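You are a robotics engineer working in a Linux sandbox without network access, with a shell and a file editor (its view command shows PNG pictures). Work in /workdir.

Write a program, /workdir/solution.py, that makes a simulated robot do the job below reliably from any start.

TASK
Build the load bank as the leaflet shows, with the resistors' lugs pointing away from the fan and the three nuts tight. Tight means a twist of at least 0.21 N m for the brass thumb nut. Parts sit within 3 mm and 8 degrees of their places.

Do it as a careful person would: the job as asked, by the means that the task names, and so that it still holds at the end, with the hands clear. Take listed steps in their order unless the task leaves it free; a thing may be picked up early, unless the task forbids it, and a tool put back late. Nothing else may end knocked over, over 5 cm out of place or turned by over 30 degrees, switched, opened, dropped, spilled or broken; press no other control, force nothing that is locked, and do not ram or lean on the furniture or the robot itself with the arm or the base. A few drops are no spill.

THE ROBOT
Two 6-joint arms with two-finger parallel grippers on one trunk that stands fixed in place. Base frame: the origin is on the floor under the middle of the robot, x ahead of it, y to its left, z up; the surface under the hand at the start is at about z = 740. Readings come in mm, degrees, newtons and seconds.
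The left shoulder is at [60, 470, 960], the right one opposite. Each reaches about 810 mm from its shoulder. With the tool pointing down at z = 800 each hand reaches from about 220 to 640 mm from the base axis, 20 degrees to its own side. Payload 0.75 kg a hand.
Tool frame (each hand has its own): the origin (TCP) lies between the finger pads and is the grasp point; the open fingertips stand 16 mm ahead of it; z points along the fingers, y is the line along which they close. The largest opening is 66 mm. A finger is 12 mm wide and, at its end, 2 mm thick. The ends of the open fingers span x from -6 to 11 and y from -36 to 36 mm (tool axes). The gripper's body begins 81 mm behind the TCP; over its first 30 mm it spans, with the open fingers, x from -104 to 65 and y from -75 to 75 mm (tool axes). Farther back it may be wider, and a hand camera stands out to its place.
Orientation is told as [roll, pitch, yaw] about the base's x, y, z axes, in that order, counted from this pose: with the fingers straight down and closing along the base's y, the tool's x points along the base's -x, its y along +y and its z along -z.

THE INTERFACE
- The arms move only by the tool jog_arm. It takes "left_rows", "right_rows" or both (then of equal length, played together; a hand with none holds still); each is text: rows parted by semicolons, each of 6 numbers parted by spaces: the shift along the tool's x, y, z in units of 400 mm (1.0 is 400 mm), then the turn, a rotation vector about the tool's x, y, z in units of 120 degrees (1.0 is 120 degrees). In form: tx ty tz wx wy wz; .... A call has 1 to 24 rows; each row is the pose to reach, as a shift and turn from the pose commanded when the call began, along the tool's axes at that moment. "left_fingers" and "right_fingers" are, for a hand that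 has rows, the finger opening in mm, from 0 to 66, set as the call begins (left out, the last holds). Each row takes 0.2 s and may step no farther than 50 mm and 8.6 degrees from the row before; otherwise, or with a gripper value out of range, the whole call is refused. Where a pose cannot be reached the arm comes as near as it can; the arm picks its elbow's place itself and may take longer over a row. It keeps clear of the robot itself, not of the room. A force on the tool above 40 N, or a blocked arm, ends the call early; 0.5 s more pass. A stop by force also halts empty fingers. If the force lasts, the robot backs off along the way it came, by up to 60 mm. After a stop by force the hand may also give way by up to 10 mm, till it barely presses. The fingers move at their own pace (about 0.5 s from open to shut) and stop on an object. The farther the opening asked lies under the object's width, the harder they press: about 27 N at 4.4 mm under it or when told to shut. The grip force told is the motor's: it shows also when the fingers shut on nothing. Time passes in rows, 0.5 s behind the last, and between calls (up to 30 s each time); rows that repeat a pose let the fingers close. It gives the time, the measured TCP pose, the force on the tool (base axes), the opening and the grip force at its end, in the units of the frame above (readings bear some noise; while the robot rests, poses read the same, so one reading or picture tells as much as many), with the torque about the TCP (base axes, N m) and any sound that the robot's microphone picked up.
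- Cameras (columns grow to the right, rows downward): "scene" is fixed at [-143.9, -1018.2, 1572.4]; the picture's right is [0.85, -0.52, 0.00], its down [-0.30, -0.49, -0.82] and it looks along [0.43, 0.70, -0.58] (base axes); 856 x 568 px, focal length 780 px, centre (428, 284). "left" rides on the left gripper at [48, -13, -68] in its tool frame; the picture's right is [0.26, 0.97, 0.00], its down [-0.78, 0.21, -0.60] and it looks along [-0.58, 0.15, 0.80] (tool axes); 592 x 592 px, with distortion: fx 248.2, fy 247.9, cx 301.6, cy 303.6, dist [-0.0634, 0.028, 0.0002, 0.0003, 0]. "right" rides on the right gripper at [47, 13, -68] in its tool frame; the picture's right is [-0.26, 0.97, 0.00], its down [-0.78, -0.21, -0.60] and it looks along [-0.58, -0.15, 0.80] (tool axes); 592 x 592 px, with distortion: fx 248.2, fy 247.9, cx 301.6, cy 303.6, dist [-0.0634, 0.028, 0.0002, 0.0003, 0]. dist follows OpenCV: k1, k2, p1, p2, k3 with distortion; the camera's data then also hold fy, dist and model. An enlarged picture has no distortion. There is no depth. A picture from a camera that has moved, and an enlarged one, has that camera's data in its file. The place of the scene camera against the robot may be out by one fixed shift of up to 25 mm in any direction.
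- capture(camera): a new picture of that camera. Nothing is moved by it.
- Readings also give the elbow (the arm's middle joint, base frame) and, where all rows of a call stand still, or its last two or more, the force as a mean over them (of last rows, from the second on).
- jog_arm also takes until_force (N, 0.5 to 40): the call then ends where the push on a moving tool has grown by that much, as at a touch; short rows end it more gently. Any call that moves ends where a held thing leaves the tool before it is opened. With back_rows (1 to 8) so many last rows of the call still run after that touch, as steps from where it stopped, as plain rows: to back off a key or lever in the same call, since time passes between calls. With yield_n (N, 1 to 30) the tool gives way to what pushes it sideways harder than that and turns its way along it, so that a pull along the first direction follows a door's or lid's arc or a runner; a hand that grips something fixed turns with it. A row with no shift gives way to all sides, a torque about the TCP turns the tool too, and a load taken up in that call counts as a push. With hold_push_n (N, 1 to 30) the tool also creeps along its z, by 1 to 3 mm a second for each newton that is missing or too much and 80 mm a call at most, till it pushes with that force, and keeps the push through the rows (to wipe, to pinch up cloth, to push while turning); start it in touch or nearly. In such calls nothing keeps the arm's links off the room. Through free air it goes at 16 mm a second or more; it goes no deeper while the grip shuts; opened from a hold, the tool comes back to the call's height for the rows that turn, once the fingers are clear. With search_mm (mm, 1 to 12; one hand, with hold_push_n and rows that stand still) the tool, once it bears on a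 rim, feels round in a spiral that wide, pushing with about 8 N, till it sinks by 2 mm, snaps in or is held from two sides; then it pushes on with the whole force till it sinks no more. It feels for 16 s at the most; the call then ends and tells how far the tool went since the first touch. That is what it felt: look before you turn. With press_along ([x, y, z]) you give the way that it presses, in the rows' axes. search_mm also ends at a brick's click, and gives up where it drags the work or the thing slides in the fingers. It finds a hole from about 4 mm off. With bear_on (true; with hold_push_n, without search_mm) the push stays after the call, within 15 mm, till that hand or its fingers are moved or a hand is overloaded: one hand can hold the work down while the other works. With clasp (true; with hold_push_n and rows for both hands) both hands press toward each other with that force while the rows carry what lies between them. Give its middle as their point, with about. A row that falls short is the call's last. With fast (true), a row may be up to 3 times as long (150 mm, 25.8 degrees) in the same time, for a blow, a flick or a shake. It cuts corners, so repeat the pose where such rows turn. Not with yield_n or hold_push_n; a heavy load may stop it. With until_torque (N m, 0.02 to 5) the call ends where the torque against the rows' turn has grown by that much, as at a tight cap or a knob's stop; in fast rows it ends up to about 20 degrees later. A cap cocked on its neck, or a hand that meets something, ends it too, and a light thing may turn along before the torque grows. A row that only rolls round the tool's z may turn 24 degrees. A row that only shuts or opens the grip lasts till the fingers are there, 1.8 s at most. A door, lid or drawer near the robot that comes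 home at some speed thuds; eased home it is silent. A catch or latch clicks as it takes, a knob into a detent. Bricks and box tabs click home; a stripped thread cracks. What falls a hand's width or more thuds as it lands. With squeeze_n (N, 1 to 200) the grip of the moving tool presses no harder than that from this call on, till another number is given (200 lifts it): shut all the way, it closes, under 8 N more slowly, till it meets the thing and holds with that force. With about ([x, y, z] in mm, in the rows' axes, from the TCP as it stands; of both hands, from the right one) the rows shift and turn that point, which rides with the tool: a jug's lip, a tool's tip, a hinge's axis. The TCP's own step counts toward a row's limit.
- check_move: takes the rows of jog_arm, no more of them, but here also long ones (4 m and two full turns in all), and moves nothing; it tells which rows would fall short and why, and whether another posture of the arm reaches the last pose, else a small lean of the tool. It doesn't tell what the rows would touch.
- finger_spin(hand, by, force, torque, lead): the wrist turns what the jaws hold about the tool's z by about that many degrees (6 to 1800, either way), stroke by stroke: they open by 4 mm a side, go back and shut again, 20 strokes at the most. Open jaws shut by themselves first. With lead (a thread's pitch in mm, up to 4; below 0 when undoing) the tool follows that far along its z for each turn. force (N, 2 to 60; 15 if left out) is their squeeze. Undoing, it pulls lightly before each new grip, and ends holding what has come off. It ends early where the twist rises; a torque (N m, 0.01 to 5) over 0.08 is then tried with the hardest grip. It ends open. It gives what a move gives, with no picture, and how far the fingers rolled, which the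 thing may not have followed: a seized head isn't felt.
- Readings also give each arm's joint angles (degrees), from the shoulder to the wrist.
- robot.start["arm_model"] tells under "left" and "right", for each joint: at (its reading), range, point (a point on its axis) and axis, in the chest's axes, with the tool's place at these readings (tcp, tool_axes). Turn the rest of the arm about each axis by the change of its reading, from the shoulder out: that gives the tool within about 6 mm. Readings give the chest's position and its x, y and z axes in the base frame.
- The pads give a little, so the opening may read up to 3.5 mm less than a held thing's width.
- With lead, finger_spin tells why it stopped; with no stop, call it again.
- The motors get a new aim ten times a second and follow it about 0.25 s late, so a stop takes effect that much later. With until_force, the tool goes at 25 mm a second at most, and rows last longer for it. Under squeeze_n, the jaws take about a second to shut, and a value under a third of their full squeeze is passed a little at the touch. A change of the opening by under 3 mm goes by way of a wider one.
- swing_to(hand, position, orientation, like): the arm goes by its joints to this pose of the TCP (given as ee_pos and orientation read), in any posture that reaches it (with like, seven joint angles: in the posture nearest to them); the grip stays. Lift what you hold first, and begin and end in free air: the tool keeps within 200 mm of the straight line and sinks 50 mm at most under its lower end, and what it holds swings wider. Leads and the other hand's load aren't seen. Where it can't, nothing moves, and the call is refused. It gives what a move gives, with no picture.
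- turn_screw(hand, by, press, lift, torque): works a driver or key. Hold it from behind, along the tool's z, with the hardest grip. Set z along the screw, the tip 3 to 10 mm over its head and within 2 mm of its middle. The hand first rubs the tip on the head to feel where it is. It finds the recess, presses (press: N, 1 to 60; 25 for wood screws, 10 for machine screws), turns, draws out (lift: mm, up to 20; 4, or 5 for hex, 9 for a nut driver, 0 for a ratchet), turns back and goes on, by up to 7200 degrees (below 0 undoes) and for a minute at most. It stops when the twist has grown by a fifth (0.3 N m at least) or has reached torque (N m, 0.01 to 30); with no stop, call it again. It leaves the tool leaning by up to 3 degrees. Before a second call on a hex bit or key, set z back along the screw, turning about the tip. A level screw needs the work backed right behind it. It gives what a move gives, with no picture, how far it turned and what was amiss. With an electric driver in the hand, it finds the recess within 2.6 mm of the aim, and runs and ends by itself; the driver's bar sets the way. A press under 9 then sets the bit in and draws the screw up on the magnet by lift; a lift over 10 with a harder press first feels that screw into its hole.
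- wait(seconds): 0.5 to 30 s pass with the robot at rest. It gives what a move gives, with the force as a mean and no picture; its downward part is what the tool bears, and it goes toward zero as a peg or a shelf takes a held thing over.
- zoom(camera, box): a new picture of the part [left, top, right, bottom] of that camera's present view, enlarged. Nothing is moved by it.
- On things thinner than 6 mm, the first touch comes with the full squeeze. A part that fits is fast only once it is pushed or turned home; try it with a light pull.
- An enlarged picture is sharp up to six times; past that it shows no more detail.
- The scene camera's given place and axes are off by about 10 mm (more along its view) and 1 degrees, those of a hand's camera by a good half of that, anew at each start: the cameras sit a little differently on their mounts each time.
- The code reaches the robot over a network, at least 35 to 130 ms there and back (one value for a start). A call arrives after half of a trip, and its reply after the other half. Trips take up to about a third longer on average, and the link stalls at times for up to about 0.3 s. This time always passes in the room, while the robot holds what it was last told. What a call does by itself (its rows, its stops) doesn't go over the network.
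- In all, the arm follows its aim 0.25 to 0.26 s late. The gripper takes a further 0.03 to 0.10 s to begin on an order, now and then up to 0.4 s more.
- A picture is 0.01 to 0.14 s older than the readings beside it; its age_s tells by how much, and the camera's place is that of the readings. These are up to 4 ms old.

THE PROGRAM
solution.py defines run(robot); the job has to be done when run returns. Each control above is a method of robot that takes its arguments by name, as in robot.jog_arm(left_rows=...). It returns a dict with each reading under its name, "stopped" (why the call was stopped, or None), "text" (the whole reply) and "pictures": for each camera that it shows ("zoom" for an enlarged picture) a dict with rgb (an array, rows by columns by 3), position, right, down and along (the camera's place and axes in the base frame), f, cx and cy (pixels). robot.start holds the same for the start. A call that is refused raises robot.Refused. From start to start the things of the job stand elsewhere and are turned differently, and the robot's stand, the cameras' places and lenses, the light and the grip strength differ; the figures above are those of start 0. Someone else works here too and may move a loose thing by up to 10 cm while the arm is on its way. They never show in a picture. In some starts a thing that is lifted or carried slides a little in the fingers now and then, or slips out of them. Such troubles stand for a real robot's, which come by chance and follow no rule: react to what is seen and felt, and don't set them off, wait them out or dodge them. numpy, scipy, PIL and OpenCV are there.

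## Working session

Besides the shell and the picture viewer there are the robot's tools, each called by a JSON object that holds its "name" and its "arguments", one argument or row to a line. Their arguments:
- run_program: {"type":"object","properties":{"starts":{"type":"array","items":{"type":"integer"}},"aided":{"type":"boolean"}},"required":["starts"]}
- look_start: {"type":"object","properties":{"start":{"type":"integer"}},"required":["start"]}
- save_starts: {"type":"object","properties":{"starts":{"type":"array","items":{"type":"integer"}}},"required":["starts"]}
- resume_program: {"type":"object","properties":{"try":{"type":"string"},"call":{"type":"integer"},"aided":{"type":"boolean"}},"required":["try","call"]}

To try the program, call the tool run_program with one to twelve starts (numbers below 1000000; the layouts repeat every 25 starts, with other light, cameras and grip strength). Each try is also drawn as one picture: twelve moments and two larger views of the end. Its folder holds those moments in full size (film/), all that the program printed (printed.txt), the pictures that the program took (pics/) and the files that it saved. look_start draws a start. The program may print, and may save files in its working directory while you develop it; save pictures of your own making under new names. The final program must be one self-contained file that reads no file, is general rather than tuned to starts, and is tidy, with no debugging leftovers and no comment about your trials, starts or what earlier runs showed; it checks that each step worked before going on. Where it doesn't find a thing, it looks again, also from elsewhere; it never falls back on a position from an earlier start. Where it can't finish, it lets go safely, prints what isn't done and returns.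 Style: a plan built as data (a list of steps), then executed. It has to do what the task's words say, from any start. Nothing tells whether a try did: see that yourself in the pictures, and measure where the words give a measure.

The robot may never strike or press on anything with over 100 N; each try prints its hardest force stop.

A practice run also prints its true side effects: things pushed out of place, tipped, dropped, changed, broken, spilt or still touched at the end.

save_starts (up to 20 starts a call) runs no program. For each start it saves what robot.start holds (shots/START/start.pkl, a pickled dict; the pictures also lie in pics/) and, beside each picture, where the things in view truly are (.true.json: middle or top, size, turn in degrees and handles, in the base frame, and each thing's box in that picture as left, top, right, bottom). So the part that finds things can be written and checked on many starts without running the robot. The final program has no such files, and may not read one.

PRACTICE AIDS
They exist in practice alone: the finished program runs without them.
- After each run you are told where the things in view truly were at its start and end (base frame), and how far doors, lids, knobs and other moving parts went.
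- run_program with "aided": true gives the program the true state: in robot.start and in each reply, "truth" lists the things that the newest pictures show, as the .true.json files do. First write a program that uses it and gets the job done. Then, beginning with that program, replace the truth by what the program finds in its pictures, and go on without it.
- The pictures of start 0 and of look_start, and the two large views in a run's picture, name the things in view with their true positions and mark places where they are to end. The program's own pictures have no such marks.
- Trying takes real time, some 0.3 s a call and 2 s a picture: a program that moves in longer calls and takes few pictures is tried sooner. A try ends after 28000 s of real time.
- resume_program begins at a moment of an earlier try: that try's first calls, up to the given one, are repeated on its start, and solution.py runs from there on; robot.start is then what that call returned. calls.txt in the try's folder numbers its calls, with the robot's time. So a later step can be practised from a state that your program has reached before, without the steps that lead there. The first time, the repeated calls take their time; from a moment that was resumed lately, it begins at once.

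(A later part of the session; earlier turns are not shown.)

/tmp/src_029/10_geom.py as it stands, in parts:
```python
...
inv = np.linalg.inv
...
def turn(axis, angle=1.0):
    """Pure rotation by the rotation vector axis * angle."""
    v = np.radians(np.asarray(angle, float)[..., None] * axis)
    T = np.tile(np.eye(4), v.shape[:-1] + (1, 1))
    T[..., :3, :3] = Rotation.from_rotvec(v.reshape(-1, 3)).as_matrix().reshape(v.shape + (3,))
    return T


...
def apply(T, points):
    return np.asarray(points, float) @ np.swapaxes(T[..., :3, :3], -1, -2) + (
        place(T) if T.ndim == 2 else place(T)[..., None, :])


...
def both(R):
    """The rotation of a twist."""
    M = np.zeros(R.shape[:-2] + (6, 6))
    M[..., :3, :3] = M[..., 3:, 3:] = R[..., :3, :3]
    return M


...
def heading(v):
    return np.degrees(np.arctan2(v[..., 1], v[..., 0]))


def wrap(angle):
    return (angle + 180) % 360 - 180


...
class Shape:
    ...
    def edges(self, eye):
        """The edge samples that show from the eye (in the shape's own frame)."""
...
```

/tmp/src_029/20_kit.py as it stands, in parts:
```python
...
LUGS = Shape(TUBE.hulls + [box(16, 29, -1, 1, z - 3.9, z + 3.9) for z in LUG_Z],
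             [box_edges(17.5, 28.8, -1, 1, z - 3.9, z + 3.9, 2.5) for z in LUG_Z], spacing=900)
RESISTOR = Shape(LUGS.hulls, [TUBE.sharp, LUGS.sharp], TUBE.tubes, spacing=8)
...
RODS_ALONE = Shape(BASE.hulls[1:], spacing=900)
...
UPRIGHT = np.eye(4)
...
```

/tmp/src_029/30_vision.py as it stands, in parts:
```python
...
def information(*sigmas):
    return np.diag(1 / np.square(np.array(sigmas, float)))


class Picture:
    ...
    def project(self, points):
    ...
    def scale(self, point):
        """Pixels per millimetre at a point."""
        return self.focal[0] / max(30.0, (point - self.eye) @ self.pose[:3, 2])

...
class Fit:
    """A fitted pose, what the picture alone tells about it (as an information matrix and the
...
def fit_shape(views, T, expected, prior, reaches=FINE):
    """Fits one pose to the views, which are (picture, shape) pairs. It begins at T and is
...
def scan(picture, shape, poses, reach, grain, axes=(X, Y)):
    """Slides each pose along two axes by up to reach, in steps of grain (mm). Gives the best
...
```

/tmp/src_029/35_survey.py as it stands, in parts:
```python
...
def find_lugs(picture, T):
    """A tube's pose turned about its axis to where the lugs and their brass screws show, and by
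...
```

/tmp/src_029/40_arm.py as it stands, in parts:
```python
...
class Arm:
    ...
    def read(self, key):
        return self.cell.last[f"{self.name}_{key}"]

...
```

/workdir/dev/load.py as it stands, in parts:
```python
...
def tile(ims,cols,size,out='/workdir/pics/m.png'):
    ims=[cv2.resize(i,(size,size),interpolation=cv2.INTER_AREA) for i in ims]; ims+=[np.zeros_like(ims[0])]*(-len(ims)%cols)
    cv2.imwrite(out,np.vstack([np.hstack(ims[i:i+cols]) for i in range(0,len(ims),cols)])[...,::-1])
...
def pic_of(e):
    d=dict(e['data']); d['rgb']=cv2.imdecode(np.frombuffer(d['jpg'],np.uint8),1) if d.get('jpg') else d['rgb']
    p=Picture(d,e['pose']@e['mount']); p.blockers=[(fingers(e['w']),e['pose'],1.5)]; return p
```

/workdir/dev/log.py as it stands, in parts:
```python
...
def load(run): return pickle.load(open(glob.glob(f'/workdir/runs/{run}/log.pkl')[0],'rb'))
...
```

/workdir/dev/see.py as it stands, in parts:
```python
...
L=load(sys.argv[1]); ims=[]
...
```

```bash
cd /workdir; cat dev/see.py; cat dev/load.py; sed -n 1,188p src/30_vision.py
```

```text
# see.py RUN idx... : the picture at or before each log index, with the fit of that entry
exec(open('/workdir/dev/log.py').read().split("if __name__")[0])
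L=load(sys.argv[1]); ims=[]
for i in map(int,sys.argv[2:]):
    e=L[i]; j=max(k for k in range(i+1) if L[k]['kind']=='picture'); p=pic_of(L[j])
    items=[(KIT,e['fit'])] if e['kind']=='register' else [(KINDS[e['name']].shape,e['fit'])] if e.get('name') and e.get('fit') is not None else []
    ims.append(draw(p,items,'%d %s'%(i,e['kind'])))
tile(ims,min(4,len(ims)),450 if len(ims)>2 else 600)
import glob,pickle,sys,time
for f in sorted(glob.glob('/workdir/src/*.py')): exec(compile(open(f).read(),f,'exec'))
np.set_printoptions(precision=2,suppress=True,linewidth=200)
def draw(pic,items,label=''):
    im=cv2.resize(pic.rgb,None,fx=2,fy=2,interpolation=cv2.INTER_CUBIC)
    for k,(shape,T) in enumerate(items):
        for u in pic.edges(shape,T)[1]: cv2.circle(im,(int((u[0]*2+.5)*16),int((u[1]*2+.5)*16)),36,[(255,0,0),(0,0,255),(255,0,255)][k%3],-1,cv2.LINE_AA,4)
    cv2.putText(im,label,(8,40),0,1.3,(255,255,0),3)
    return im
def tile(ims,cols,size,out='/workdir/pics/m.png'):
    ims=[cv2.resize(i,(size,size),interpolation=cv2.INTER_AREA) for i in ims]; ims+=[np.zeros_like(ims[0])]*(-len(ims)%cols)
    cv2.imwrite(out,np.vstack([np.hstack(ims[i:i+cols]) for i in range(0,len(ims),cols)])[...,::-1])
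def given(d):
    U,_,V=np.linalg.svd(np.c_[d['right'],d['down'],d['along']]); T=shift(d['position']); T[:3,:3]=U@V; return T
def pic_of(e):
    d=dict(e['data']); d['rgb']=cv2.imdecode(np.frombuffer(d['jpg'],np.uint8),1) if d.get('jpg') else d['rgb']
    p=Picture(d,e['pose']@e['mount']); p.blockers=[(fingers(e['w']),e['pose'],1.5)]; return p


# ======================================================================================
# Vision: shapes are fitted to the edges in a picture.
# ======================================================================================

ROUGH, FINE = (28, 22, 16, 12, 8, 6, 4), (2.5, 1.6, 1.0, 0.6, 0.4, 0.4)


def information(*sigmas):
    return np.diag(1 / np.square(np.array(sigmas, float)))


class Picture:
    """A picture with its camera's lens and the best known pose of that camera."""

    def __init__(self, data, pose):
        self.rgb, self.pose = np.asarray(data["rgb"], np.uint8), pose
        self.focal = np.array([data["f"], data.get("fy", data["f"])], float)
        self.centre = np.array([data["cx"], data["cy"]], float) - 0.5
        self.distortion = data.get("dist")
        self.size = np.array(self.rgb.shape[1::-1])
        self.lab = cv2.cvtColor(self.rgb.astype(np.float32) / 255, cv2.COLOR_RGB2Lab)
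        self.blockers = []
        self.blurred = {}

    @property
    def eye(self):
        return place(self.pose)

    def project(self, points):
        local = (points - self.eye) @ self.pose[:3, :3]
        u = local[..., :2] / np.maximum(local[..., 2:], 1e-3)
        if self.distortion is not None:
            k1, k2, p1, p2, k3 = self.distortion
            a, b = u[..., :1], u[..., 1:]
            r2 = np.minimum(a * a + b * b, 9)
            u = u * (1 + r2 * (k1 + r2 * (k2 + r2 * k3))) + np.concatenate(
                [2 * p1 * a * b + p2 * (r2 + 2 * a * a), p1 * (r2 + 2 * b * b) + 2 * p2 * a * b], -1)
        return np.clip(u * self.focal + self.centre, -3e4, 3e4)

    def shows(self, points, border=4):
        """Whether the points are inside the frame and behind none of the known blockers."""
        u = self.project(points)
        seen = np.all((u > border) & (u < self.size - 1 - border), -1)
        for shape, T, grow in self.blockers:
            back = inv(T)
            local, eye = apply(back, points), apply(back, self.eye)
            rays = unit(local - eye)
            near = seen & (norm(np.cross(shape.middle - eye, rays), axis=-1) < shape.radius + grow)
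            if near.any():
                seen[near] = ~shape.hides(local[near], eye, grow)
        return seen

    def scale(self, point):
        """Pixels per millimetre at a point."""
        return self.focal[0] / max(30.0, (point - self.eye) @ self.pose[:3, 2])

    def smooth(self, sigma):
        level = max(0, int(round(2 * np.log2(max(sigma, 0.7) / 0.7))))
        if level not in self.blurred:
            self.blurred[level] = cv2.GaussianBlur(self.lab, (0, 0), 0.7 * 2 ** (level / 2))
        return self.blurred[level]

    def edges(self, shape, T):
        """The shape's visible edge samples: points, pixels, normals in the picture and the
        side of those that is brighter."""
        edges = moved(T, shape.edges(apply(inv(T), self.eye)))
        edges = edges[self.shows(edges[:, :3])]
        points = edges[:, :3]
        u = self.project(points)
        normals = unit(self.project(points + 0.01 * edges[:, 3:6]) - u)[:, ::-1] * (1, -1)
        bright = np.sign(np.sum((self.project(points + 0.01 * edges[:, 6:9]) - u) * normals, 1))
        return points, u, normals, bright


def sample(image, u, interpolation=cv2.INTER_LINEAR):
    """The image's values at a stack of pixels."""
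    flat = np.asarray(u, np.float32).reshape(-1, 2)
    rows = np.resize(flat, (len(flat) // 512 + 1, 512, 2))
    values = cv2.remap(image, rows, None, interpolation, borderMode=cv2.BORDER_REPLICATE)
    return values.reshape((-1,) + image.shape[2:])[:len(flat)].reshape(u.shape[:-1] + image.shape[2:])


def match_edges(picture, u, normals, bright, reach):
    """For each sample, the offset of the likeliest edge along its normal, and its contrast."""
    pitch = max(1.0, reach / 8)
    offsets = np.arange(-int(reach / pitch) - 2, int(reach / pitch) + 3) * pitch
    along = normals[:, ::-1] * (1, -1)
    grid = (u[:, None, None] + offsets[:, None, None] * normals[:, None, None]
            + np.array([-1.5, 0, 1.5])[:, None] * pitch * along[:, None, None])
    profile = sample(picture.smooth(0.7 * pitch), grid).mean(2)
    step = profile[:, 2:] - profile[:, :-2]
    contrast = norm(step, axis=2) * np.where(step[..., 0] * bright[:, None] < 0, 0.15, 1)
    before, here, after = contrast[:, :-2], contrast[:, 1:-1], contrast[:, 2:]
    offsets = offsets[2:-2]
    peaks = np.where((here >= after) & (here > before), here, 0)
    k = np.argmax(np.sqrt(peaks) * np.exp(-0.5 * (offsets / (0.6 * reach)) ** 2), 1)
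    i = np.arange(len(u))
    bend = np.minimum(before[i, k] - 2 * here[i, k] + after[i, k], -1e-6)
    fine = np.clip(0.5 * (before[i, k] - after[i, k]) / bend, -0.5, 0.5)
    return offsets[k] + fine * pitch, peaks[i, k]


class Fit:
    """A fitted pose, what the picture alone tells about it (as an information matrix and the
    pull that goes with it), and the share and number of edge samples that were found."""

    def __init__(self, pose, info=np.zeros((6, 6)), pull=np.zeros(6), quality=0.0, count=0):
        self.pose, self.info, self.pull, self.quality, self.count = pose, info, pull, quality, count

    @property
    def merit(self):
        """Edge samples found, less half of those missed; it lets unlike outlines be compared."""
        return self.count * (1.5 - 0.5 / max(self.quality, 0.01))


def fit_shape(views, T, expected, prior, reaches=FINE):
    """Fits one pose to the views, which are (picture, shape) pairs. It begins at T and is
    held toward the expected pose by the prior information."""
    result = Fit(T)
    for reach in reaches:
        rows = [r for r in (edge_equations(*view, T, reach) for view in views) if r is not None]
        if not rows:
            return Fit(T)
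        rows = np.concatenate(rows)
        J, (offset, weight, spread, variance, slack) = rows[:, :6], rows[:, 6:].T
        twist = np.zeros(6)
        for width in (3, 1.5, 1, 1):
            w = weight / (1 + ((offset - J @ twist) / (width * spread)) ** 2) / variance
            info = J.T @ (w[:, None] * J)
            twist = np.linalg.solve(info + prior, J.T @ (w * offset) + prior @ difference(expected, T))
        T = nudge(T, twist)
        left = offset - J @ twist
        found = weight * (np.abs(left) < slack)
        result = Fit(T, info, J.T @ (w * left), found.mean(), found.sum())
    return result


def edge_equations(picture, shape, T, reach):
    """One row for each edge sample: how it moves with the pose, how far off the picture has
    it, its weight, the spread and variance of that offset, and what still counts as a hit."""
    points, u, normals, bright = picture.edges(shape, T)
    if len(points) < 12:
        return None
    scale = picture.scale(points.mean(0))
    reach = max(3.0, reach * scale)
    offset, contrast = match_edges(picture, u, normals, bright, reach)
    slope = np.stack([np.sum((picture.project(points + 0.01 * a) - u) * normals, 1) / 0.01
                      for a in (X, Y, Z)], 1)
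    noise = max(0.5, reach / 5), (0.3 + 0.05 * scale) ** 2 * max(1, len(u) / 30), 0.8 + 0.15 * scale
    return np.c_[slope, np.radians(np.cross(points - place(T), slope)), offset,
                 np.clip((contrast - 1.2) / 4, 0, 1), np.tile(noise, (len(u), 1))]


def scan(picture, shape, poses, reach, grain, axes=(X, Y)):
    """Slides each pose along two axes by up to reach, in steps of grain (mm). Gives the best
    (score, pose) of each, the best first."""
    pitch = max(1.0, 0.8 * grain * picture.scale(apply(poses[0], shape.middle)))
    gradient = [cv2.Sobel(picture.smooth(0.7 * pitch), -1, *order) * (pitch / 4)
                for order in ((1, 0), (0, 1))]
    n = int(reach / grain)
    steps = np.mgrid[-n:n + 1, -n:n + 1].reshape(2, -1).T * grain
    steps = steps[norm(steps, axis=1) <= (n + 0.5) * grain] @ np.array(axes)
    results = []
    for T in poses:
        points, u, normals, bright = picture.edges(shape, T)
        if len(points) < 12:
            continue
        keep = np.linspace(0, len(u) - 1, min(len(u), 110)).astype(int)
        nx, ny = normals[keep, :1].astype(np.float32), normals[keep, 1:].astype(np.float32)
        u = picture.project(points[keep] + steps[:, None])
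        gx, gy = (sample(g, u, cv2.INTER_NEAREST) for g in gradient)
        across, along = gx * nx + gy * ny, gx * ny - gy * nx
        response = norm(across, axis=2) * np.where(across[..., 0] * bright[keep] < 0, 0.15, 1)
        scores = np.tanh(np.maximum(response - norm(along, axis=2), 0) / 6).mean(1)
        best = np.argmax(scores - 0.03 * (norm(steps, axis=1) / (reach + 1)) ** 2)
        results.append((scores[best], shift(steps[best]) @ T))
    return sorted(results, key=lambda r: -r[0])


def find_shape(picture, shape, guesses, reach, prior, axes=(X, Y), tries=4):
    """The best fit of a shape that lies within reach (mm) of one of the guessed poses."""
    grain = max(0.6, reach / 14)
    reaches = tuple(r for r in ROUGH + FINE if r < 2.6 * grain)
    fits = [fit_shape([(picture, shape)], T, T, prior, reaches)
            for _, T in scan(picture, shape, guesses, reach, grain, axes)[:tries]]
    return max(fits, key=lambda fit: fit.quality, default=Fit(guesses[0]))
```

```bash
cd /workdir; sed -i 's/\[(KIT,e\[/[(BENCH.kit,e[/' dev/see.py; cat > dev/h1.py <<'E'
# crops of the lugs at sight/hold entries: h1.py RUN:idx ...
exec(open('/workdir/dev/log.py').read().split("if __name__")[0])
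ims=[]; cache={}
for a in sys.argv[1:]:
    run,i=a.split(':'); i=int(i); L=cache.get(run) or load(run); cache={run:L}
    e=L[i]; j=max(k for k in range(i+1) if L[k]['kind']=='picture'); p=pic_of(L[j]); T=e['fit']
    c=p.project(apply(T,np.array([(18,0,80.)])))[0]; s=p.scale(apply(T,(18,0,80.))); h=int(24*s)
    k=5
    M=np.array([[k,0,-(c[0]-h)*k],[0,k,-(c[1]-h)*k]],float); im=cv2.warpAffine(p.rgb,M,(2*h*k,2*h*k),flags=cv2.INTER_CUBIC)
    for u in p.edges(RESISTOR,T)[1]:
        v=(u-(c-h))*k; cv2.circle(im,(int(v[0]),int(v[1])),max(2,h*k//110),(255,0,0),-1,cv2.LINE_AA)
    im=cv2.resize(im,(450,450),interpolation=cv2.INTER_AREA)
    cv2.putText(im,'%s yaw %.1f s%.1f'%(a[-9:],wrap(heading(T[:3,0])-180),s),(5,22),0,0.7,(255,255,0),2); ims.append(im)
tile(ims,4,450)
E
python3 dev/h1.py 029_start83:487 029_start83:491 029_start83:502 029_start83:508 029_start42:411 029_start42:423 029_start42:429 029_start42:436
```

```text
(no output)
```

View /workdir/pics/m.png

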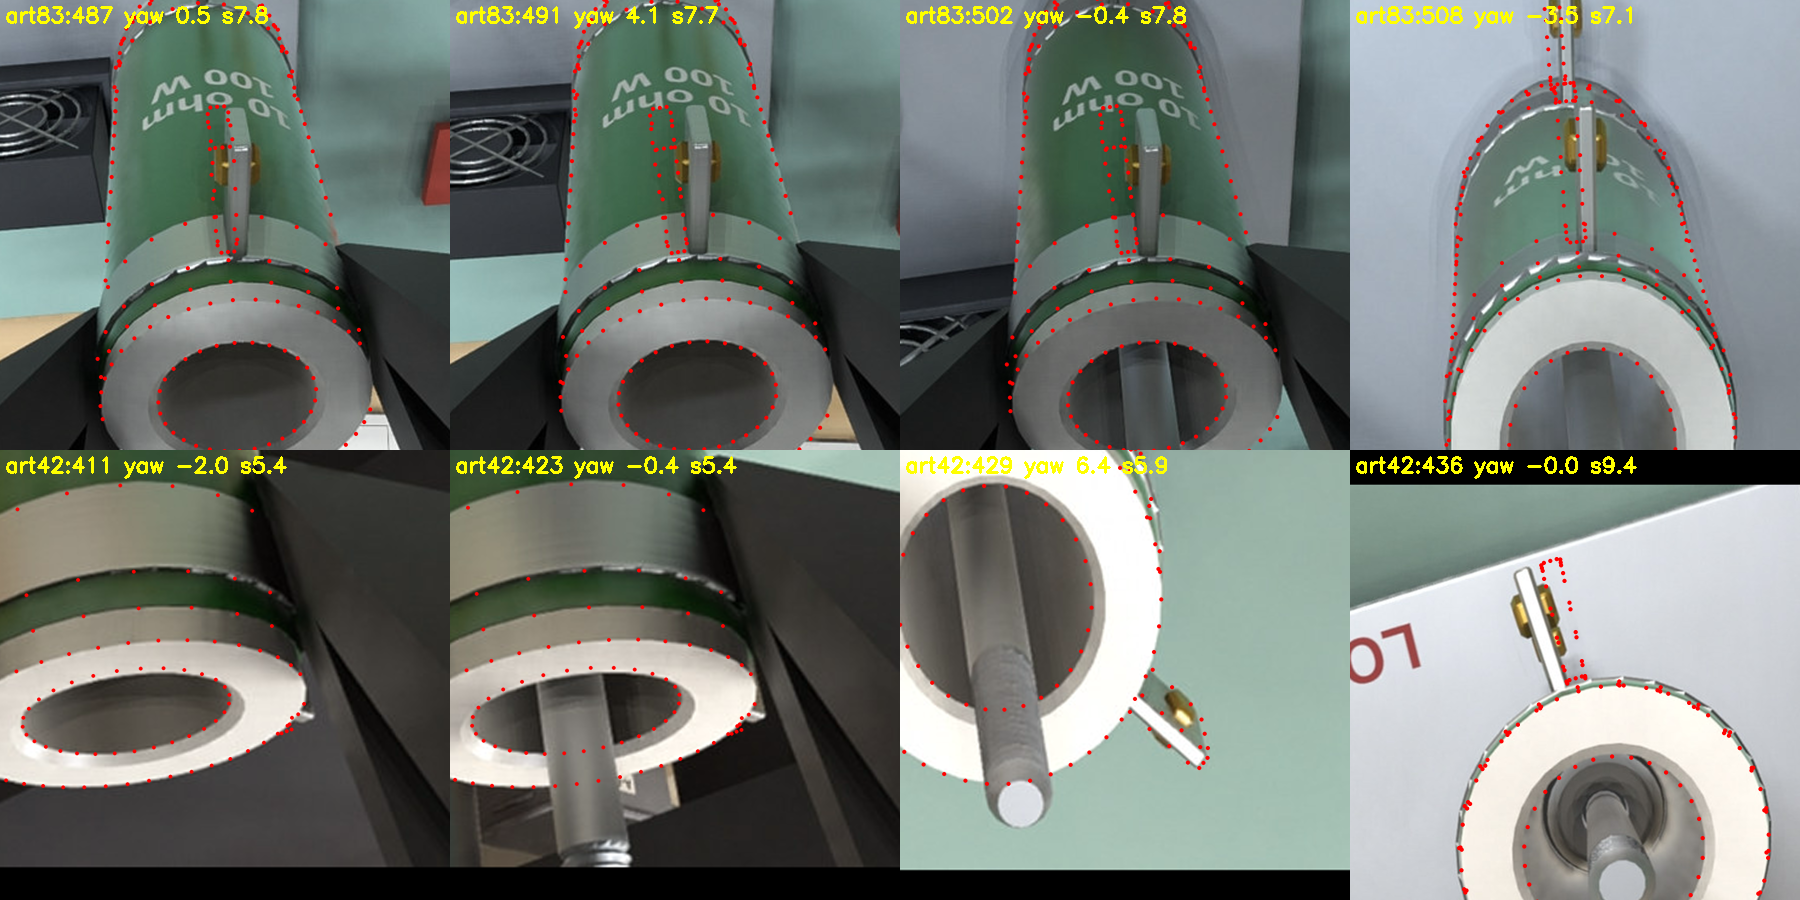

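```bash
cd /workdir; cat > dev/h2.py <<'E'
# collect resistor sight/hold pictures -> /tmp/res.pkl
exec(open('/workdir/dev/log.py').read().split("if __name__")[0])
import os
out=[]
for d in sorted(glob.glob('/workdir/runs/029_start*')+glob.glob('/workdir/runs/028_start*')):
    run=os.path.basename(d); L=load(run)
    for i,e in enumerate(L):
        if e['kind'] in('sight','hold') and e['name']=='resistor' and e['quality']>0.4 and 'resistor' in e['tag']:
            j=max(k for k in range(i+1) if L[k]['kind']=='picture')
            nxt=L[i+1]['kind']
            out.append(dict(run=run,i=i,kind='inspect' if nxt=='inspect' else e['kind'],tag=e['tag'],fit=e['fit'],pose=e['pose'],pic={k:L[j][k] for k in('data','mount','w')}|{'pose':e['pose']},t=e['t']))
    del L
pickle.dump(out,open('/tmp/res.pkl','wb')); print(len(out))
E
time python3 dev/h2.py; ls -la /tmp/res.pkl
```

```text
645
-rw-r--r-- 1 agent agent 31169060 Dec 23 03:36 /tmp/res.pkl
real	0m0.862s
user	0m0.862s
sys	0m0.161s
```

```bash
cd /workdir; cat > dev/h3.py <<'E'
# lug refinement test
exec(open('/workdir/dev/log.py').read().split("if __name__")[0])
D=pickle.load(open('/tmp/res.pkl','rb'))
def refine(picture,T,mode):
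    def fit_at(U,reaches):
        M=both(U).T
        return fit_shape([(picture,LUGS)],U,U,M.T@information(0.3,0.3,0.5,0.1,0.1,6)@M,reaches)
    if mode==0:
        fits=[fit_at(T@turn(Z,d),(0.6,0.4,0.4)) for d in np.arange(-12,12.1,2)]
        f=max(fits,key=lambda f:f.quality)
    else:
        s=scan(picture,LUGS,T@turn(Z,np.arange(-12,12.1,1.0)),0.3,0.3)
        f=fit_at(s[0][1],(0.6,0.4,0.4)) if s else Fit(T)
    return T@turn(Z,heading((inv(T)@f.pose)[:3,0])),f
R=[]
t0=time.time()
for d in D:
    p=pic_of(d['pic']); T=d['fit']
    if d['kind']!='hold': p.blockers.append((RODS_ALONE,UPRIGHT,0.7))
    U,pl=find_lugs(p,T)
    r=dict(d,pic=None,plain=pl,old=U)
    for m in 0,1:
        V,f=refine(p,U,m); r['new%d'%m]=V; r['q%d'%m]=f.quality; r['n%d'%m]=f.count
    R.append(r)
print(time.time()-t0)
pickle.dump(R,open('/tmp/resR.pkl','wb'))
E
python3 dev/h3.py; cat > dev/h4.py <<'E'
exec(open('/workdir/dev/log.py').read().split("if __name__")[0])
R=pickle.load(open('/tmp/resR.pkl','rb'))
keys=sys.argv[1].split(',')
# consistency in the hand: successive holds
groups=[]; last=None
for r in R:
    if r['kind']=='hold' and last is not None and last['kind']=='hold' and last['run']==r['run']: groups[-1].append(r)
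    elif r['kind']=='hold': groups.append([r])
    last=r
for k in keys:
    dev=[]
    for g in groups:
        g=[r for r in g if r['plain']>0.5]
        if len(g)<3: continue
        ref=inv(g[0]['pose'])@g[0][k]
        y=np.array([heading((inv(ref)@inv(r['pose'])@r[k])[:3,0]) for r in g]); dev+=list(y-np.median(y))
    dev=np.abs(dev); print(k,len(dev),'p50 %.2f p90 %.2f p97 %.2f max %.1f  >3: %d'%(*np.percentile(dev,[50,90,97,100]),(dev>3).sum()))
print('plain share hold',np.mean([r['plain']>0.5 for r in R if r['kind']=='hold']))
if len(sys.argv)>2:
  for r in R:
    if r['kind']=='inspect': print(r['run'][-2:],r['i'],r['tag'][:5],'pl %.1f'%r['plain'],' '.join('%5.1f'%wrap(heading(r[k][:3,0])-180) for k in keys),'q %.2f %.2f n %d'%(r['q0'],r['q1'],r['n0']))
E
python3 dev/h4.py old,new0,new1 x
```

```text
66.55707216262817
old 354 p50 0.18 p90 2.26 p97 5.31 max 12.4  >3: 27
new0 354 p50 0.12 p90 0.61 p97 1.21 max 3.4  >3: 2
new1 354 p50 0.24 p90 0.86 p97 1.27 max 9.2  >3: 1
plain share hold 0.831081081081081
38 441 green pl 3.0  -0.1  -1.5  -1.4 q 0.65 0.64 n 39
38 496 brown pl 1.4  -0.3  -1.0  -1.3 q 0.81 0.66 n 28
38 593 black pl 1.7  -1.4   0.3  -1.6 q 0.71 0.85 n 17
43 444 green pl 1.0  -0.1  -0.9   0.2 q 0.66 0.62 n 25
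43 525 brown pl -0.3  -0.6  -0.4   1.5 q 0.71 0.66 n 43
43 534 brown pl 3.3   0.7   0.8   0.3 q 0.74 0.77 n 46
43 638 black pl 3.4  -0.3  -0.3  -0.3 q 0.73 0.73 n 44
46 401 green pl 1.2  -0.7  -6.3  -7.7 q 0.73 0.80 n 48
46 408 green pl 3.3  -7.3  -7.4  -7.5 q 0.65 0.63 n 39
46 415 green pl 3.2  -8.6  -7.6  -7.6 q 0.59 0.59 n 36
46 474 green pl 1.8   2.8   3.0   2.7 q 0.69 0.70 n 27
46 559 brown pl 1.1  -5.4   0.2  -0.2 q 0.81 0.81 n 51
46 667 black pl 1.9  -0.3  -0.4  -1.5 q 0.60 0.67 n 36
48 509 green pl 2.1   0.4   1.0   1.2 q 0.76 0.79 n 31
48 635 brown pl 1.4   2.3   6.4   1.3 q 0.55 0.36 n 22
48 642 brown pl 3.3   0.9   1.1   1.2 q 0.75 0.85 n 45
48 722 brown pl 1.1   0.7   3.3   0.9 q 0.60 0.57 n 24
48 837 black pl 0.9  -1.0  -1.0  -0.2 q 0.68 0.58 n 26
51 400 green pl 2.8   0.9   0.1   0.5 q 0.76 0.74 n 39
51 463 brown pl 0.7  -0.3   1.0  -0.3 q 0.72 0.88 n 18
51 522 black pl 1.1  -3.5   0.2   0.2 q 0.81 0.81 n 22
52 402 green pl -0.3   1.6   1.0  -0.4 q 0.60 0.79 n 14
52 409 green pl 0.0 -177.1 171.7 173.9 q 0.03 0.00 n 0
52 416 green pl 0.3   1.4   2.4   0.5 q 0.74 0.68 n 31
52 423 green pl 2.5   1.4   0.6   1.2 q 0.55 0.55 n 33
52 483 brown pl 2.0   0.4  -0.3  -0.5 q 0.79 0.85 n 31
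52 538 black pl 0.0   0.5   1.9   1.8 q 0.54 0.60 n 28
52 547 black pl 2.0   2.0   1.9   1.0 q 0.81 0.83 n 50
54 503 green pl 2.1  -3.6  -0.6  -0.5 q 0.84 0.84 n 61
54 560 brown pl 3.1   1.2   1.4   1.7 q 0.72 0.72 n 44
54 620 black pl 1.0   1.9  -0.4   0.0 q 0.73 0.81 n 43
54 627 black pl -0.1  -2.2  -0.3   0.6 q 0.73 0.90 n 45
56 474 green pl 0.8  -0.1  -0.9   0.5 q 0.66 0.55 n 25
56 529 brown pl 2.9   1.7   1.6   1.0 q 0.68 0.68 n 41
56 617 black pl 1.5   2.7   2.7   3.7 q 0.74 0.66 n 27
57 480 green pl 1.7   0.7   1.0   0.9 q 0.76 0.86 n 48
57 567 brown pl 1.2  -0.4   0.7   0.5 q 0.63 0.67 n 25
57 626 black pl 1.9   1.4   2.0   1.6 q 0.73 0.76 n 22
60 410 green pl 3.3   0.8   0.1   1.7 q 0.61 0.73 n 37
60 476 brown pl 2.0   0.9   0.3   0.1 q 0.79 0.88 n 24
60 572 black pl 3.0  -0.7  -0.2  -0.7 q 0.66 0.71 n 40
61 535 green pl 0.4  -1.3   0.6   0.9 q 0.68 0.66 n 27
61 616 brown pl 3.2  -1.6  -1.3  -1.4 q 0.70 0.61 n 43
61 723 black pl 2.3   0.2  -0.1  -0.5 q 0.95 0.95 n 20
40 444 green pl 0.0  -0.0 -12.0  -0.0 q 0.00 0.00 n 0
40 451 green pl 2.9  -1.5  -1.5  -2.1 q 0.79 0.80 n 49
40 509 brown pl 0.8   6.8   0.0   0.4 q 0.75 0.69 n 33
40 516 brown pl 2.9  -0.7  -0.6  -0.6 q 0.70 0.69 n 43
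40 627 black pl 3.3   3.8   4.0   4.4 q 0.65 0.59 n 40
42 429 green pl 0.8   6.4   6.4   5.8 q 0.77 0.82 n 18
42 436 green pl -0.3   6.8   6.6   6.2 q 0.67 0.88 n 30
42 494 brown pl 1.5   1.5   1.6   1.6 q 0.68 0.68 n 42
42 559 black pl 0.7   4.3   0.3   1.8 q 0.86 0.81 n 56
44 459 green pl -0.1   2.2   1.0   1.0 q 0.67 0.65 n 28
44 466 green pl 0.7  -6.9  -0.5  -0.8 q 0.84 0.81 n 61
44 550 brown pl 0.2 165.0 155.1 154.9 q 0.56 0.38 n 8
44 557 brown pl 2.7  -0.7  -0.2  -0.9 q 0.69 0.69 n 42
44 613 black pl 3.0  -0.1  -0.3  -0.9 q 0.68 0.70 n 42
45 683 green pl 1.0   0.0  -2.0   0.8 q 0.53 0.52 n 20
45 737 brown pl 1.8  -0.1  -0.1  -1.1 q 0.64 0.61 n 39
45 795 black pl 2.7   2.3   2.4   3.1 q 0.74 0.77 n 25
47 509 green pl 1.8  -0.6  -1.6  -0.2 q 0.65 0.67 n 25
47 581 brown pl 0.6  -5.1  -1.8  -1.7 q 0.76 0.76 n 30
47 677 black pl 1.3  -0.6  -0.9  -1.9 q 0.67 0.68 n 42
59 507 green pl 0.2  -4.1  -2.1  -0.8 q 0.72 0.60 n 28
59 514 green pl 2.1  -1.7  -1.7  -0.8 q 0.84 0.73 n 52
59 570 brown pl 1.8  -0.5  -0.5  -0.5 q 0.78 0.79 n 50
59 627 black pl 0.8  -1.5  -1.5  -1.5 q 0.85 0.85 n 42
59 634 black pl 0.4   2.5  -1.2   0.2 q 0.87 0.82 n 58
59 641 black pl 2.1  -2.5  -2.6  -2.5 q 0.69 0.60 n 42
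62 480 green pl 1.7  -5.3   0.5   0.4 q 0.83 0.89 n 52
62 539 brown pl 3.4   1.4   0.9   0.7 q 0.52 0.71 n 32
62 632 black pl 1.3   0.4   0.2  -0.2 q 0.83 0.79 n 24
73 528 green pl 2.3   0.3   0.7   0.3 q 0.84 0.92 n 26
73 629 brown pl 0.0   1.4   1.2   1.6 q 0.61 0.63 n 24
73 636 brown pl 2.9  -1.5  -1.4  -1.7 q 0.86 0.82 n 53
73 743 brown pl 0.4   0.7   1.2   0.9 q 0.45 0.46 n 18
73 750 brown pl 3.1   1.0   1.0   1.1 q 0.79 0.68 n 48
73 757 brown pl 3.4  -0.3   0.3  -0.1 q 0.73 0.73 n 44
73 857 brown pl 1.6  -0.6  -0.3  -1.0 q 0.71 0.74 n 29
73 864 brown pl 3.0  -0.0   0.1  -0.3 q 0.80 0.79 n 49
73 922 brown pl -0.3   0.5   0.3   1.5 q 0.88 0.76 n 44
73 929 brown pl 2.7   0.1  -0.1  -0.1 q 0.77 0.78 n 47
73 1019 black pl 1.4  -6.1   0.3  -0.6 q 0.86 0.80 n 55
75 424 green pl 1.8  -1.3  -1.2  -1.4 q 0.79 0.61 n 24
75 480 brown pl 0.4   0.0  -0.2  -1.0 q 0.78 0.68 n 15
75 487 brown pl -0.7   6.0  -0.1  -0.2 q 0.89 0.89 n 56
75 494 brown pl 1.0  -1.1  -1.1  -1.9 q 0.69 0.71 n 42
75 586 black pl 2.5   2.1   0.5   1.6 q 0.59 0.63 n 36
78 429 green pl 3.3  -1.3  -1.5  -2.1 q 0.65 0.69 n 39
78 485 brown pl 2.1  -3.4  -0.2   1.1 q 0.83 0.83 n 54
78 584 black pl 3.3   0.9   0.8   0.3 q 0.70 0.69 n 43
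81 536 green pl 1.1  -3.0  -2.1  -1.4 q 0.65 0.65 n 26
81 595 brown pl 3.4  -0.3  -0.3   0.4 q 0.69 0.71 n 42
81 685 black pl 1.7  -0.5  -0.5  -0.3 q 0.83 0.82 n 24
83 508 green pl 2.5  -7.1  -7.2  -6.7 q 0.66 0.71 n 46
83 586 brown pl 0.5   0.4   0.5   0.8 q 0.79 0.72 n 50
83 593 brown pl -0.5   4.6   0.5   0.3 q 0.68 0.66 n 45
83 600 brown pl 2.0  -1.0  -1.0  -1.0 q 0.65 0.65 n 40
83 665 black pl 1.3   5.1   4.9   5.3 q 0.61 0.67 n 37
```

```bash
cd /workdir; cat > dev/h5.py <<'E'
exec(open('/workdir/dev/log.py').read().split("if __name__")[0])
R=pickle.load(open('/tmp/resR.pkl','rb'))
y=lambda T: wrap(heading(T[:3,0])-180)
for a,b in zip(R,R[1:]):
    if a['kind']=='hold' and b['kind']=='inspect' and a['run']==b['run']:
        if abs(y(b['new0']))>2.2 or a['plain']<0.5: print(b['run'][-2:],b['i'],b['tag'][:5],'hold used %.1f new %.1f pl %.1f q %.2f n %d| inspect %.1f pl %.1f'%(y(a['fit']),y(a['new0']),a['plain'],a['q0'],a['n0'],y(b['new0']),b['plain']))
# sight before grasp against first hold
d=[]
for a,b in zip(R,R[1:]):
    if a['kind']=='sight' and b['kind']=='hold' and a['run']==b['run'] and b['plain']>0.5 and abs(a['fit'][2,2])>0.9:
        d.append((heading((inv(a['new0'])@b['new0'])[:3,0]),heading((inv(a['fit'])@b['new0'])[:3,0]),a['plain']))
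d=np.array(d); print(np.sort(d[d[:,2]>0.5,0]).round(1)); print(np.sort(d[:,1]).round(1)); print(d[d[:,2]<0.5].round(1))
E
python3 dev/h5.py
```

```text
38 593 black hold used -0.1 new 38.2 pl 0.0 q 0.21 n 3| inspect 0.3 pl 1.7
43 525 brown hold used -0.4 new -12.7 pl 0.3 q 0.46 n 14| inspect -0.4 pl -0.3
46 401 green hold used -0.6 new -7.2 pl 2.2 q 0.75 n 53| inspect -6.3 pl 1.2
46 474 green hold used -0.2 new 2.7 pl 2.8 q 0.74 n 45| inspect 3.0 pl 1.8
48 635 brown hold used 0.4 new 1.1 pl 1.7 q 0.75 n 24| inspect 6.4 pl 1.4
48 722 brown hold used 0.5 new 0.2 pl 2.1 q 0.93 n 20| inspect 3.3 pl 1.1
52 402 green hold used 0.1 new -11.9 pl 0.0 q 0.00 n 0| inspect 1.0 pl -0.3
54 620 black hold used 0.4 new 35.7 pl 0.1 q 0.79 n 11| inspect -0.4 pl 1.0
56 617 black hold used 2.6 new -0.9 pl 0.7 q 0.39 n 6| inspect 2.7 pl 1.5
57 567 brown hold used -0.5 new 51.8 pl 0.0 q 0.50 n 7| inspect 0.7 pl 1.2
40 444 green hold used -1.2 new -0.8 pl 3.5 q 0.72 n 44| inspect -12.0 pl 0.0
40 627 black hold used -0.3 new 3.0 pl 2.8 q 0.54 n 32| inspect 4.0 pl 3.3
42 429 green hold used -0.4 new 12.2 pl 0.0 q 0.28 n 3| inspect 6.4 pl 0.8
44 550 brown hold used 0.0 new 0.1 pl 3.0 q 0.81 n 49| inspect 155.1 pl 0.2
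45 683 green hold used -0.4 new -88.5 pl 0.0 q 0.00 n 0| inspect -2.0 pl 1.0
45 795 black hold used -0.3 new -5.7 pl 1.5 q 0.76 n 11| inspect 2.4 pl 2.7
62 632 black hold used -0.2 new -0.1 pl 0.4 q 0.80 n 10| inspect 0.2 pl 1.3
83 508 green hold used -0.4 new -6.9 pl 1.6 q 0.71 n 44| inspect -7.2 pl 2.5
83 665 black hold used 0.4 new 3.6 pl 2.0 q 0.70 n 43| inspect 4.9 pl 1.3
[-8.8 -6.8 -2.8 -2.  -1.8 -1.4 -1.4 -1.4 -1.2 -1.1 -1.  -0.7 -0.7 -0.7 -0.6 -0.5 -0.5 -0.4 -0.4 -0.4 -0.4 -0.4 -0.3 -0.3 -0.2 -0.2 -0.1 -0.1 -0.1 -0.1 -0.1  0.   0.1  0.1  0.1  0.1  0.1  0.2  0.2
  0.2  0.2  0.4  0.4  0.4  0.5  0.6  0.6  0.6  0.6  0.6  0.6  0.7  0.7  0.8  0.8  0.9  1.   1.8  3.1]
[-8.8 -7.1 -6.9 -6.5 -4.9 -3.8 -3.8 -2.  -1.5 -1.4 -1.4 -1.4 -1.3 -1.2 -1.2 -1.2 -1.1 -1.  -1.  -0.8 -0.6 -0.6 -0.6 -0.5 -0.5 -0.4 -0.4 -0.4 -0.3 -0.2 -0.2 -0.1 -0.1 -0.  -0.   0.   0.   0.   0.1
  0.1  0.1  0.2  0.2  0.2  0.2  0.3  0.4  0.4  0.4  0.4  0.4  0.5  0.5  0.5  0.5  0.6  0.6  0.6  0.6  0.7  0.7  0.8  0.8  0.9  1.   1.1  2.6  3.5]
[[  -0.8   -1.4   -0.2]
 [  -2.9   -0.8    0.2]
 [   2.8   -1.2    0. ]
 [  -2.5   -0.2    0.1]
 [   0.7    2.6    0.3]
 [   0.    -1.3    0.1]
 [  -4.    -2.     0.4]
 [   0.    -1.2    0.1]
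 [-175.2    0.4   -0. ]]
```

```bash
cd /workdir; python3 - <<'E'
exec(open('/workdir/dev/log.py').read().split("if __name__")[0])
R=pickle.load(open('/tmp/resR.pkl','rb'))
for k in 'sight','hold','inspect':
    r=[x for x in R if x['kind']==k and x['plain']>0.5]
    print(k,len(r),sum(x['q0']<0.5 for x in r),sum(x['n0']<13 for x in r),sum(x['n0']<13 or x['q0']<0.5 for x in r))
E
python3 dev/log.py 029_start42 "leg,hold,led in,inspect,event,lined up,blocked,stirred,shut,wrong way up" 555 865 | cut -c1-120 | head -70
```

```text
sight 80 3 5 8
hold 369 6 19 20
inspect 81 0 0 0
## upper bush on the middle rod
658 557 r hold q0.82 0.0 -0.0 -0.1 -0.0 0.1 -0.0
665 561 r inspect quality=0.92 count=66.59 miss=[ 0.45 -0.37  0.19]
## upper bush on the right rod
667 561 r leg bush c2.2 [-89. 381.  18.][41. 30.] seat
682 597 r shut w29.2 f33.2
685 599 r hold q0.74 -0.5 0.3 1.0 2.7 -9.9 6.7
686 599 r wrong way up 
691 605 l leg bush c9.2 [-87. 382.   0.][29. 60.][-79.25 327.64  15.  ]
708 629 l shut w28.1 f33.3
711 631 l hold q0.86 -0.1 0.0 0.1 0.1 0.2 0.1
717 639 l hold q0.86 -0.0 -0.0 0.0 0.1 -0.1 0.2
727 649 r leg bush c2.6 [-78. 328.  15.][37. 52.] seat
751 671 r shut w28.1 f32.9
754 673 r hold q0.90 0.4 -0.1 0.3 0.1 0.2 0.3
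760 683 r hold q0.93 -0.1 0.0 -0.0 0.0 0.1 0.0
766 694 r hold q0.93 -0.0 -0.0 0.0 -0.0 -0.3 -0.1
775 704 r leg bush c2.9 [-141.  126.   15.][22. 68.] seat
789 722 r shut w28.2 f33.2
792 724 r hold q0.87 -0.2 0.1 -1.1 0.0 -2.3 -0.3
798 734 r hold q0.87 0.0 -0.1 1.0 -0.1 2.0 0.4
804 742 r hold q0.90 0.2 0.1 -1.0 0.0 -1.9 -0.3
810 750 r leg bush c3.0 [-146.  131.   15.][30. 60.] seat
824 759 r shut w28.0 f32.7
827 761 r hold q0.92 0.6 -0.0 1.2 -0.1 1.0 0.5
833 770 r hold q0.84 0.1 0.0 -0.6 0.0 -1.3 -0.2
839 778 r hold q0.86 0.3 0.1 -0.4 -0.0 0.0 0.0
845 785 r leg bush c3.1 [-145.  132.   15.][38. 52.] seat
865 800 r shut w28.1 f33.6
868 802 r hold q0.79 0.1 -0.0 -0.0 -0.0 -0.0 0.1
874 812 r hold q0.84 -0.1 -0.0 0.2 -0.0 -0.1 -0.0
880 817 r hold q0.85 1.9 0.0 1.8 0.0 2.1 -0.2
888 826 r leg bush c0.6 [-135.   50.   17.][0. 0.] seat
903 841 r shut w28.7 f32.9
906 843 r hold q0.89 -0.1 -0.1 0.6 -0.1 0.1 -0.0
912 847 r hold q0.85 0.0 -0.0 -0.0 -0.1 -0.1 -0.0
916 850 r lined up 0.3 0.1 -0.4 0.2 0.2 0.1 F[-3. -1.  4.]
918 850 r hold q0.82 0.0 -0.0 -0.0 -0.1 -0.0 -0.0
922 851 r hold q0.79 0.0 0.0 -0.0 -0.0 0.0 0.0
923 851 r led in beside=0.59 depth=8.23 turned=1.49
929 855 r hold q0.80 -0.0 -0.0 0.1 -0.0 -0.1 -0.0
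936 859 r inspect quality=1.0 count=68.93 miss=[ 1.02 -0.19  0.4 ]
## tie bar over the rods
938 859 r leg tie bar c3.6 [ 75. 250.  12.][37. 38.] seat
```

```bash
cd /workdir; for s in 83 42; do python3 dev/log.py 029_start$s "nut grip,stroke,nut done" 0 2700 | awk '/^##/{p=($0~/right rod/)} p' | tail -9 | cut -c1-170; done; python3 dev/log.py 029_start45 "leg,hold,led in,inspect,event,blocked,stirred,shut,wrong way up" 270 535 | cut -c1-120 | head -50
```

```text
1200 1212 r nut grip gap=4.02 left=0.6 force=22.2 lean=0
1201 1220 r stroke 0 -2 2 -2 -3 off 0.0 0.8 -0.7 w26.4
1204 1227 r nut grip gap=2.94 left=0.87 force=21.7 lean=0
1205 1234 r stroke 0 8 2 2 -1 off 0.6 0.8 0.5 w26.4
1210 1243 r nut grip gap=2.1 left=0.93 force=22.0 lean=0
1211 1259 r stroke 0 2 -1 -2 -2 -3 -3 0 -3 0 6 -1 -2 -2 0 4 off -0.0 0.3 0.9 w27.0
1217 1269 r nut grip gap=1.19 left=0.95 force=22.1 lean=0
1218 1281 r stroke 0 3 0 -2 0 -2 -2 5 8 18 23 26 31 35 off -1.7 0.1 -0.9 w26.5
1220 1288 r nut done best=0.36 gap=1.19
1310 1402 r nut grip gap=3.51 left=0.68 force=32.8 lean=0
1311 1409 r stroke 0 7 -1 5 -3 off 0.0 0.5 -1.5 w26.3
1314 1417 r nut grip gap=2.59 left=0.52 force=33.2 lean=0
1315 1424 r stroke 0 0 6 0 4 off -0.5 0.1 -0.6 w26.7
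1318 1432 r nut grip gap=1.67 left=0.46 force=32.9 lean=0
1319 1449 r stroke 0 -4 2 1 -3 -2 4 -3 4 0 2 3 7 3 4 8 2 off 0.0 0.7 0.7 w27.0
1324 1458 r nut grip gap=0.77 left=0.91 force=32.8 lean=0
1325 1464 r stroke 0 5 4 13 16 21 22 36 off -0.4 -0.3 0.1 w26.4
1327 1470 r nut done best=0.36 gap=0.77
## lower bush on the middle rod
325 274 r inspect quality=0.92 count=97.98 miss=[ 0.67 -0.39  1.02]
## lower bush on the right rod
533 439 r leg bush c8.4 [-125. -301.   17.][45. 45.][ -45.  -256.5   15. ]
547 457 r shut w28.7 f32.2
550 459 r hold q1.00 -0.1 -0.0 -0.1 0.0 -0.0 0.1
556 466 r hold q0.85 -0.1 -0.0 0.2 0.1 -0.3 0.2
574 483 r leg bush c1.2 [-213.  339.   -4.][9. 8.] seat
591 504 r shut w28.2 f32.2
594 506 r hold q0.85 -0.4 -0.2 -0.4 1.3 0.1 0.7
600 514 r hold q0.88 -0.0 -0.0 -0.0 0.0 -0.0 0.0
608 519 r hold q0.83 0.0 0.0 -0.0 -0.0 0.0 -0.0
612 520 r hold q0.82 0.1 0.0 -0.0 -0.2 1.1 -0.1
613 520 r led in beside=0.4 depth=7.97 turned=2.34
621 526 r hold q0.82 -0.0 -0.0 0.0 -0.0 -0.0 -0.0
628 532 r inspect quality=0.9 count=100.89 miss=[ 0.46 -0.64  0.15]
## green resistor on the left rod
630 532 r leg resistor c0.0 [-25. 165.   0.][8. 8.] seat
```

```bash
cd /workdir; cat dev/g4.py; python3 dev/g4.py 2>&1 | cut -c1-200 | tail -40
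```

```text
exec(open('/workdir/dev/log.py').read())
for d in sorted(glob.glob('runs/02[2468]_start*')):
    try: L=load(d[5:])
    except Exception: continue
    for i,e in enumerate(L):
        if e['kind']=='event' and 'left the tool' in e['what']:
            b=[x for x in L[:i] if 'pose' in x][-1]; a=[x for x in L[i:] if 'pose' in x][0]
            leg=[x for x in L[:i] if x['kind']=='leg'][-1]; sh=[x for x in L[:i] if x['kind']=='shut'][-1]
            tr=[x for x in L[:i] if x['kind']=='travel'][-1]
            nxt=[x for x in L[i:] if x['kind']=='leg' and x['name']==leg['name']]
            sp=[x for x in L[i:] if x['kind']=='spot' and x['name']==leg['name']]
            print(d[5:],leg['name'],'t%.0f dt%.0f'%(e['t'],e['t']-sh['t']),'prev',b['kind'],'lvl',tr['level'],'pick',place(leg['pick']).round(),'at',apply(a['pose'],GRIP).round(),e['what'][11:20],'found',sp and (place(sp[0]['fit']).round(),int(angle_between(sp[0]['fit'][:3,2],Z)),int(sp[0]['t']-e['t'])))
022_start27 nut t858 dt55 prev nut grip lvl 205 pick [-202.   22.   -1.] at [-36.  -4. 183.] ft hand): found []
022_start27 nut t872 dt70 prev nut grip lvl 112 pick [-202.   22.   -1.] at [-36.  -1. 177.] ft hand): found []
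022_start27 nut t935 dt132 prev nut grip lvl 112 pick [-202.   22.   -1.] at [-37.  -5. 182.] ft hand): found []
022_start27 nut t949 dt147 prev nut grip lvl 112 pick [-202.   22.   -1.] at [-28.   1. 176.] ft hand): found []
022_start30 nut t850 dt15 prev plunge lvl 165 pick [-193.  195.    0.] at [-23.  -2. 179.] row 4 (ri found []
022_start31 resistor t372 dt2 prev shut lvl 112 pick [ -38. -372.    0.] at [ -40. -370.  149.] row 7 (ri found (array([ -39., -373.,    0.]), 0, 4)
022_start31 nut t1028 dt2 prev shut lvl 112 pick [137. -49.   0.] at [139. -49.  88.] row 7 (ri found (array([138., -47.,   0.]), 0, 4)
022_start34 tie bar t856 dt8 prev travel lvl 112 pick [-76. 336.   1.] at [-110.  166.  128.] row 4 (le found (array([-95., 172.,   6.]), 0, 4)
022_start35 fan t99 dt2 prev shut lvl 112 pick [  27. -329.    0.] at [  20. -345.  117.] row 7 (ri found (array([  19., -345.,    0.]), 0, 7)
026_start14 tie bar t611 dt2 prev shut lvl 112 pick [ 75. 250.  12.] at [ 74. 250.  92.] row 7 (le found (array([ 74., 250.,  12.]), 0, 7)
026_start16 resistor t469 dt5 prev travel lvl 165 pick [-135.   35.    0.] at [-141.   20.  259.] row 8 (ri found (array([-136.,   44.,    1.]), 0, 4)
026_start17 bush t578 dt2 prev shut lvl 112 pick [-125. -301.   17.] at [-125. -301.   91.] row 7 (ri found (array([-126., -299.,   17.]), 180, 6)
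026_start22 nut t1612 dt20 prev stirred lvl 205 pick [-108.  257.    0.] at [-28. -64. 186.] row 7 (ri found []
026_start24 fan t102 dt3 prev shut lvl 112 pick [ -52. -291.    0.] at [ -55. -290.  115.] row 3 (ri found (array([-103., -288.,   14.]), 89, 44)
026_start24 tie bar t741 dt3 prev shut lvl 112 pick [ 75. 250.  12.] at [ 76. 235.  98.] row 7 (ri found (array([ 74., 246.,  12.]), 0, 7)
028_start43 bush t633 dt5 prev travel lvl 165 pick [-124. -181.   17.] at [-120. -167.  200.] row 9 (ri found (array([-104.,  -91.,   15.]), 89, 4)
028_start43 nut t1160 dt3 prev shut lvl 112 pick [  91. -160.    0.] at [  94. -159.   92.] row 1 (ri found (array([  92., -159.,    0.]), 0, 454)
028_start56 bush t682 dt3 prev shut lvl 112 pick [123. 241.   0.] at [123. 239.  88.] row 1 (le found (array([125., 239.,   0.]), 0, 9)
028_start56 nut t1468 dt28 prev plunge lvl 165 pick [-151.  -33.   14.] at [-38. -52. 173.] row 8 (ri found []
028_start57 nut t1092 dt3 prev shut lvl 112 pick [-122.  -33.    0.] at [-120.  -34.   86.] row 7 (ri found (array([-120.,  -35.,    0.]), 0, 5)
028_start58 fan t129 dt5 prev travel lvl 165 pick [-143. -102.    0.] at [-130.  -97.  242.] row 9 (ri found []
028_start60 nut t1456 dt5 prev travel lvl 165 pick [129. -94.   0.] at [ 58. -72. 223.] row 12 (r found (array([ 93., -56.,  15.]), 180, 19)
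```

```bash
cd /workdir; sed -i 's/02\[2468\]_start/029_start/' dev/g4.py; python3 dev/g4.py 2>&1 | cut -c1-200 | tail -20; python3 dev/log.py 029_start75 "spot,leg,step" 684 720 | cut -c1-150 | head -30
```

```text
029_start42 nut t1294 dt5 prev travel lvl 21 pick [109. 119.   0.] at [ 57. 154. 188.] row 9 (ri found (array([ 62., 151.,   0.]), 0, 4)
029_start75 tie bar t680 dt14 prev travel lvl 13 pick [-134.  -11.    0.] at [-17.   1. 195.] row 15 (r found []
## tie bar over the rods
827 696 r spot [ 68.5 122.5]
829 696 r spot [41. 70.]
831 696 r spot [56.  97.5]
839 704 r spot [ 73.5 115. ]
841 704 r spot [16.  22.5]
843 704 r spot [ 91.  132.5]
849 711 r spot [ 68.5 127.5]
851 711 r spot [51.  92.5]
853 711 r spot [ 81.  152.5] nut [ 53. 128.  13.] tilt 80
859 718 r spot [13.5 15. ]
861 718 r spot [63.5 95. ]
```

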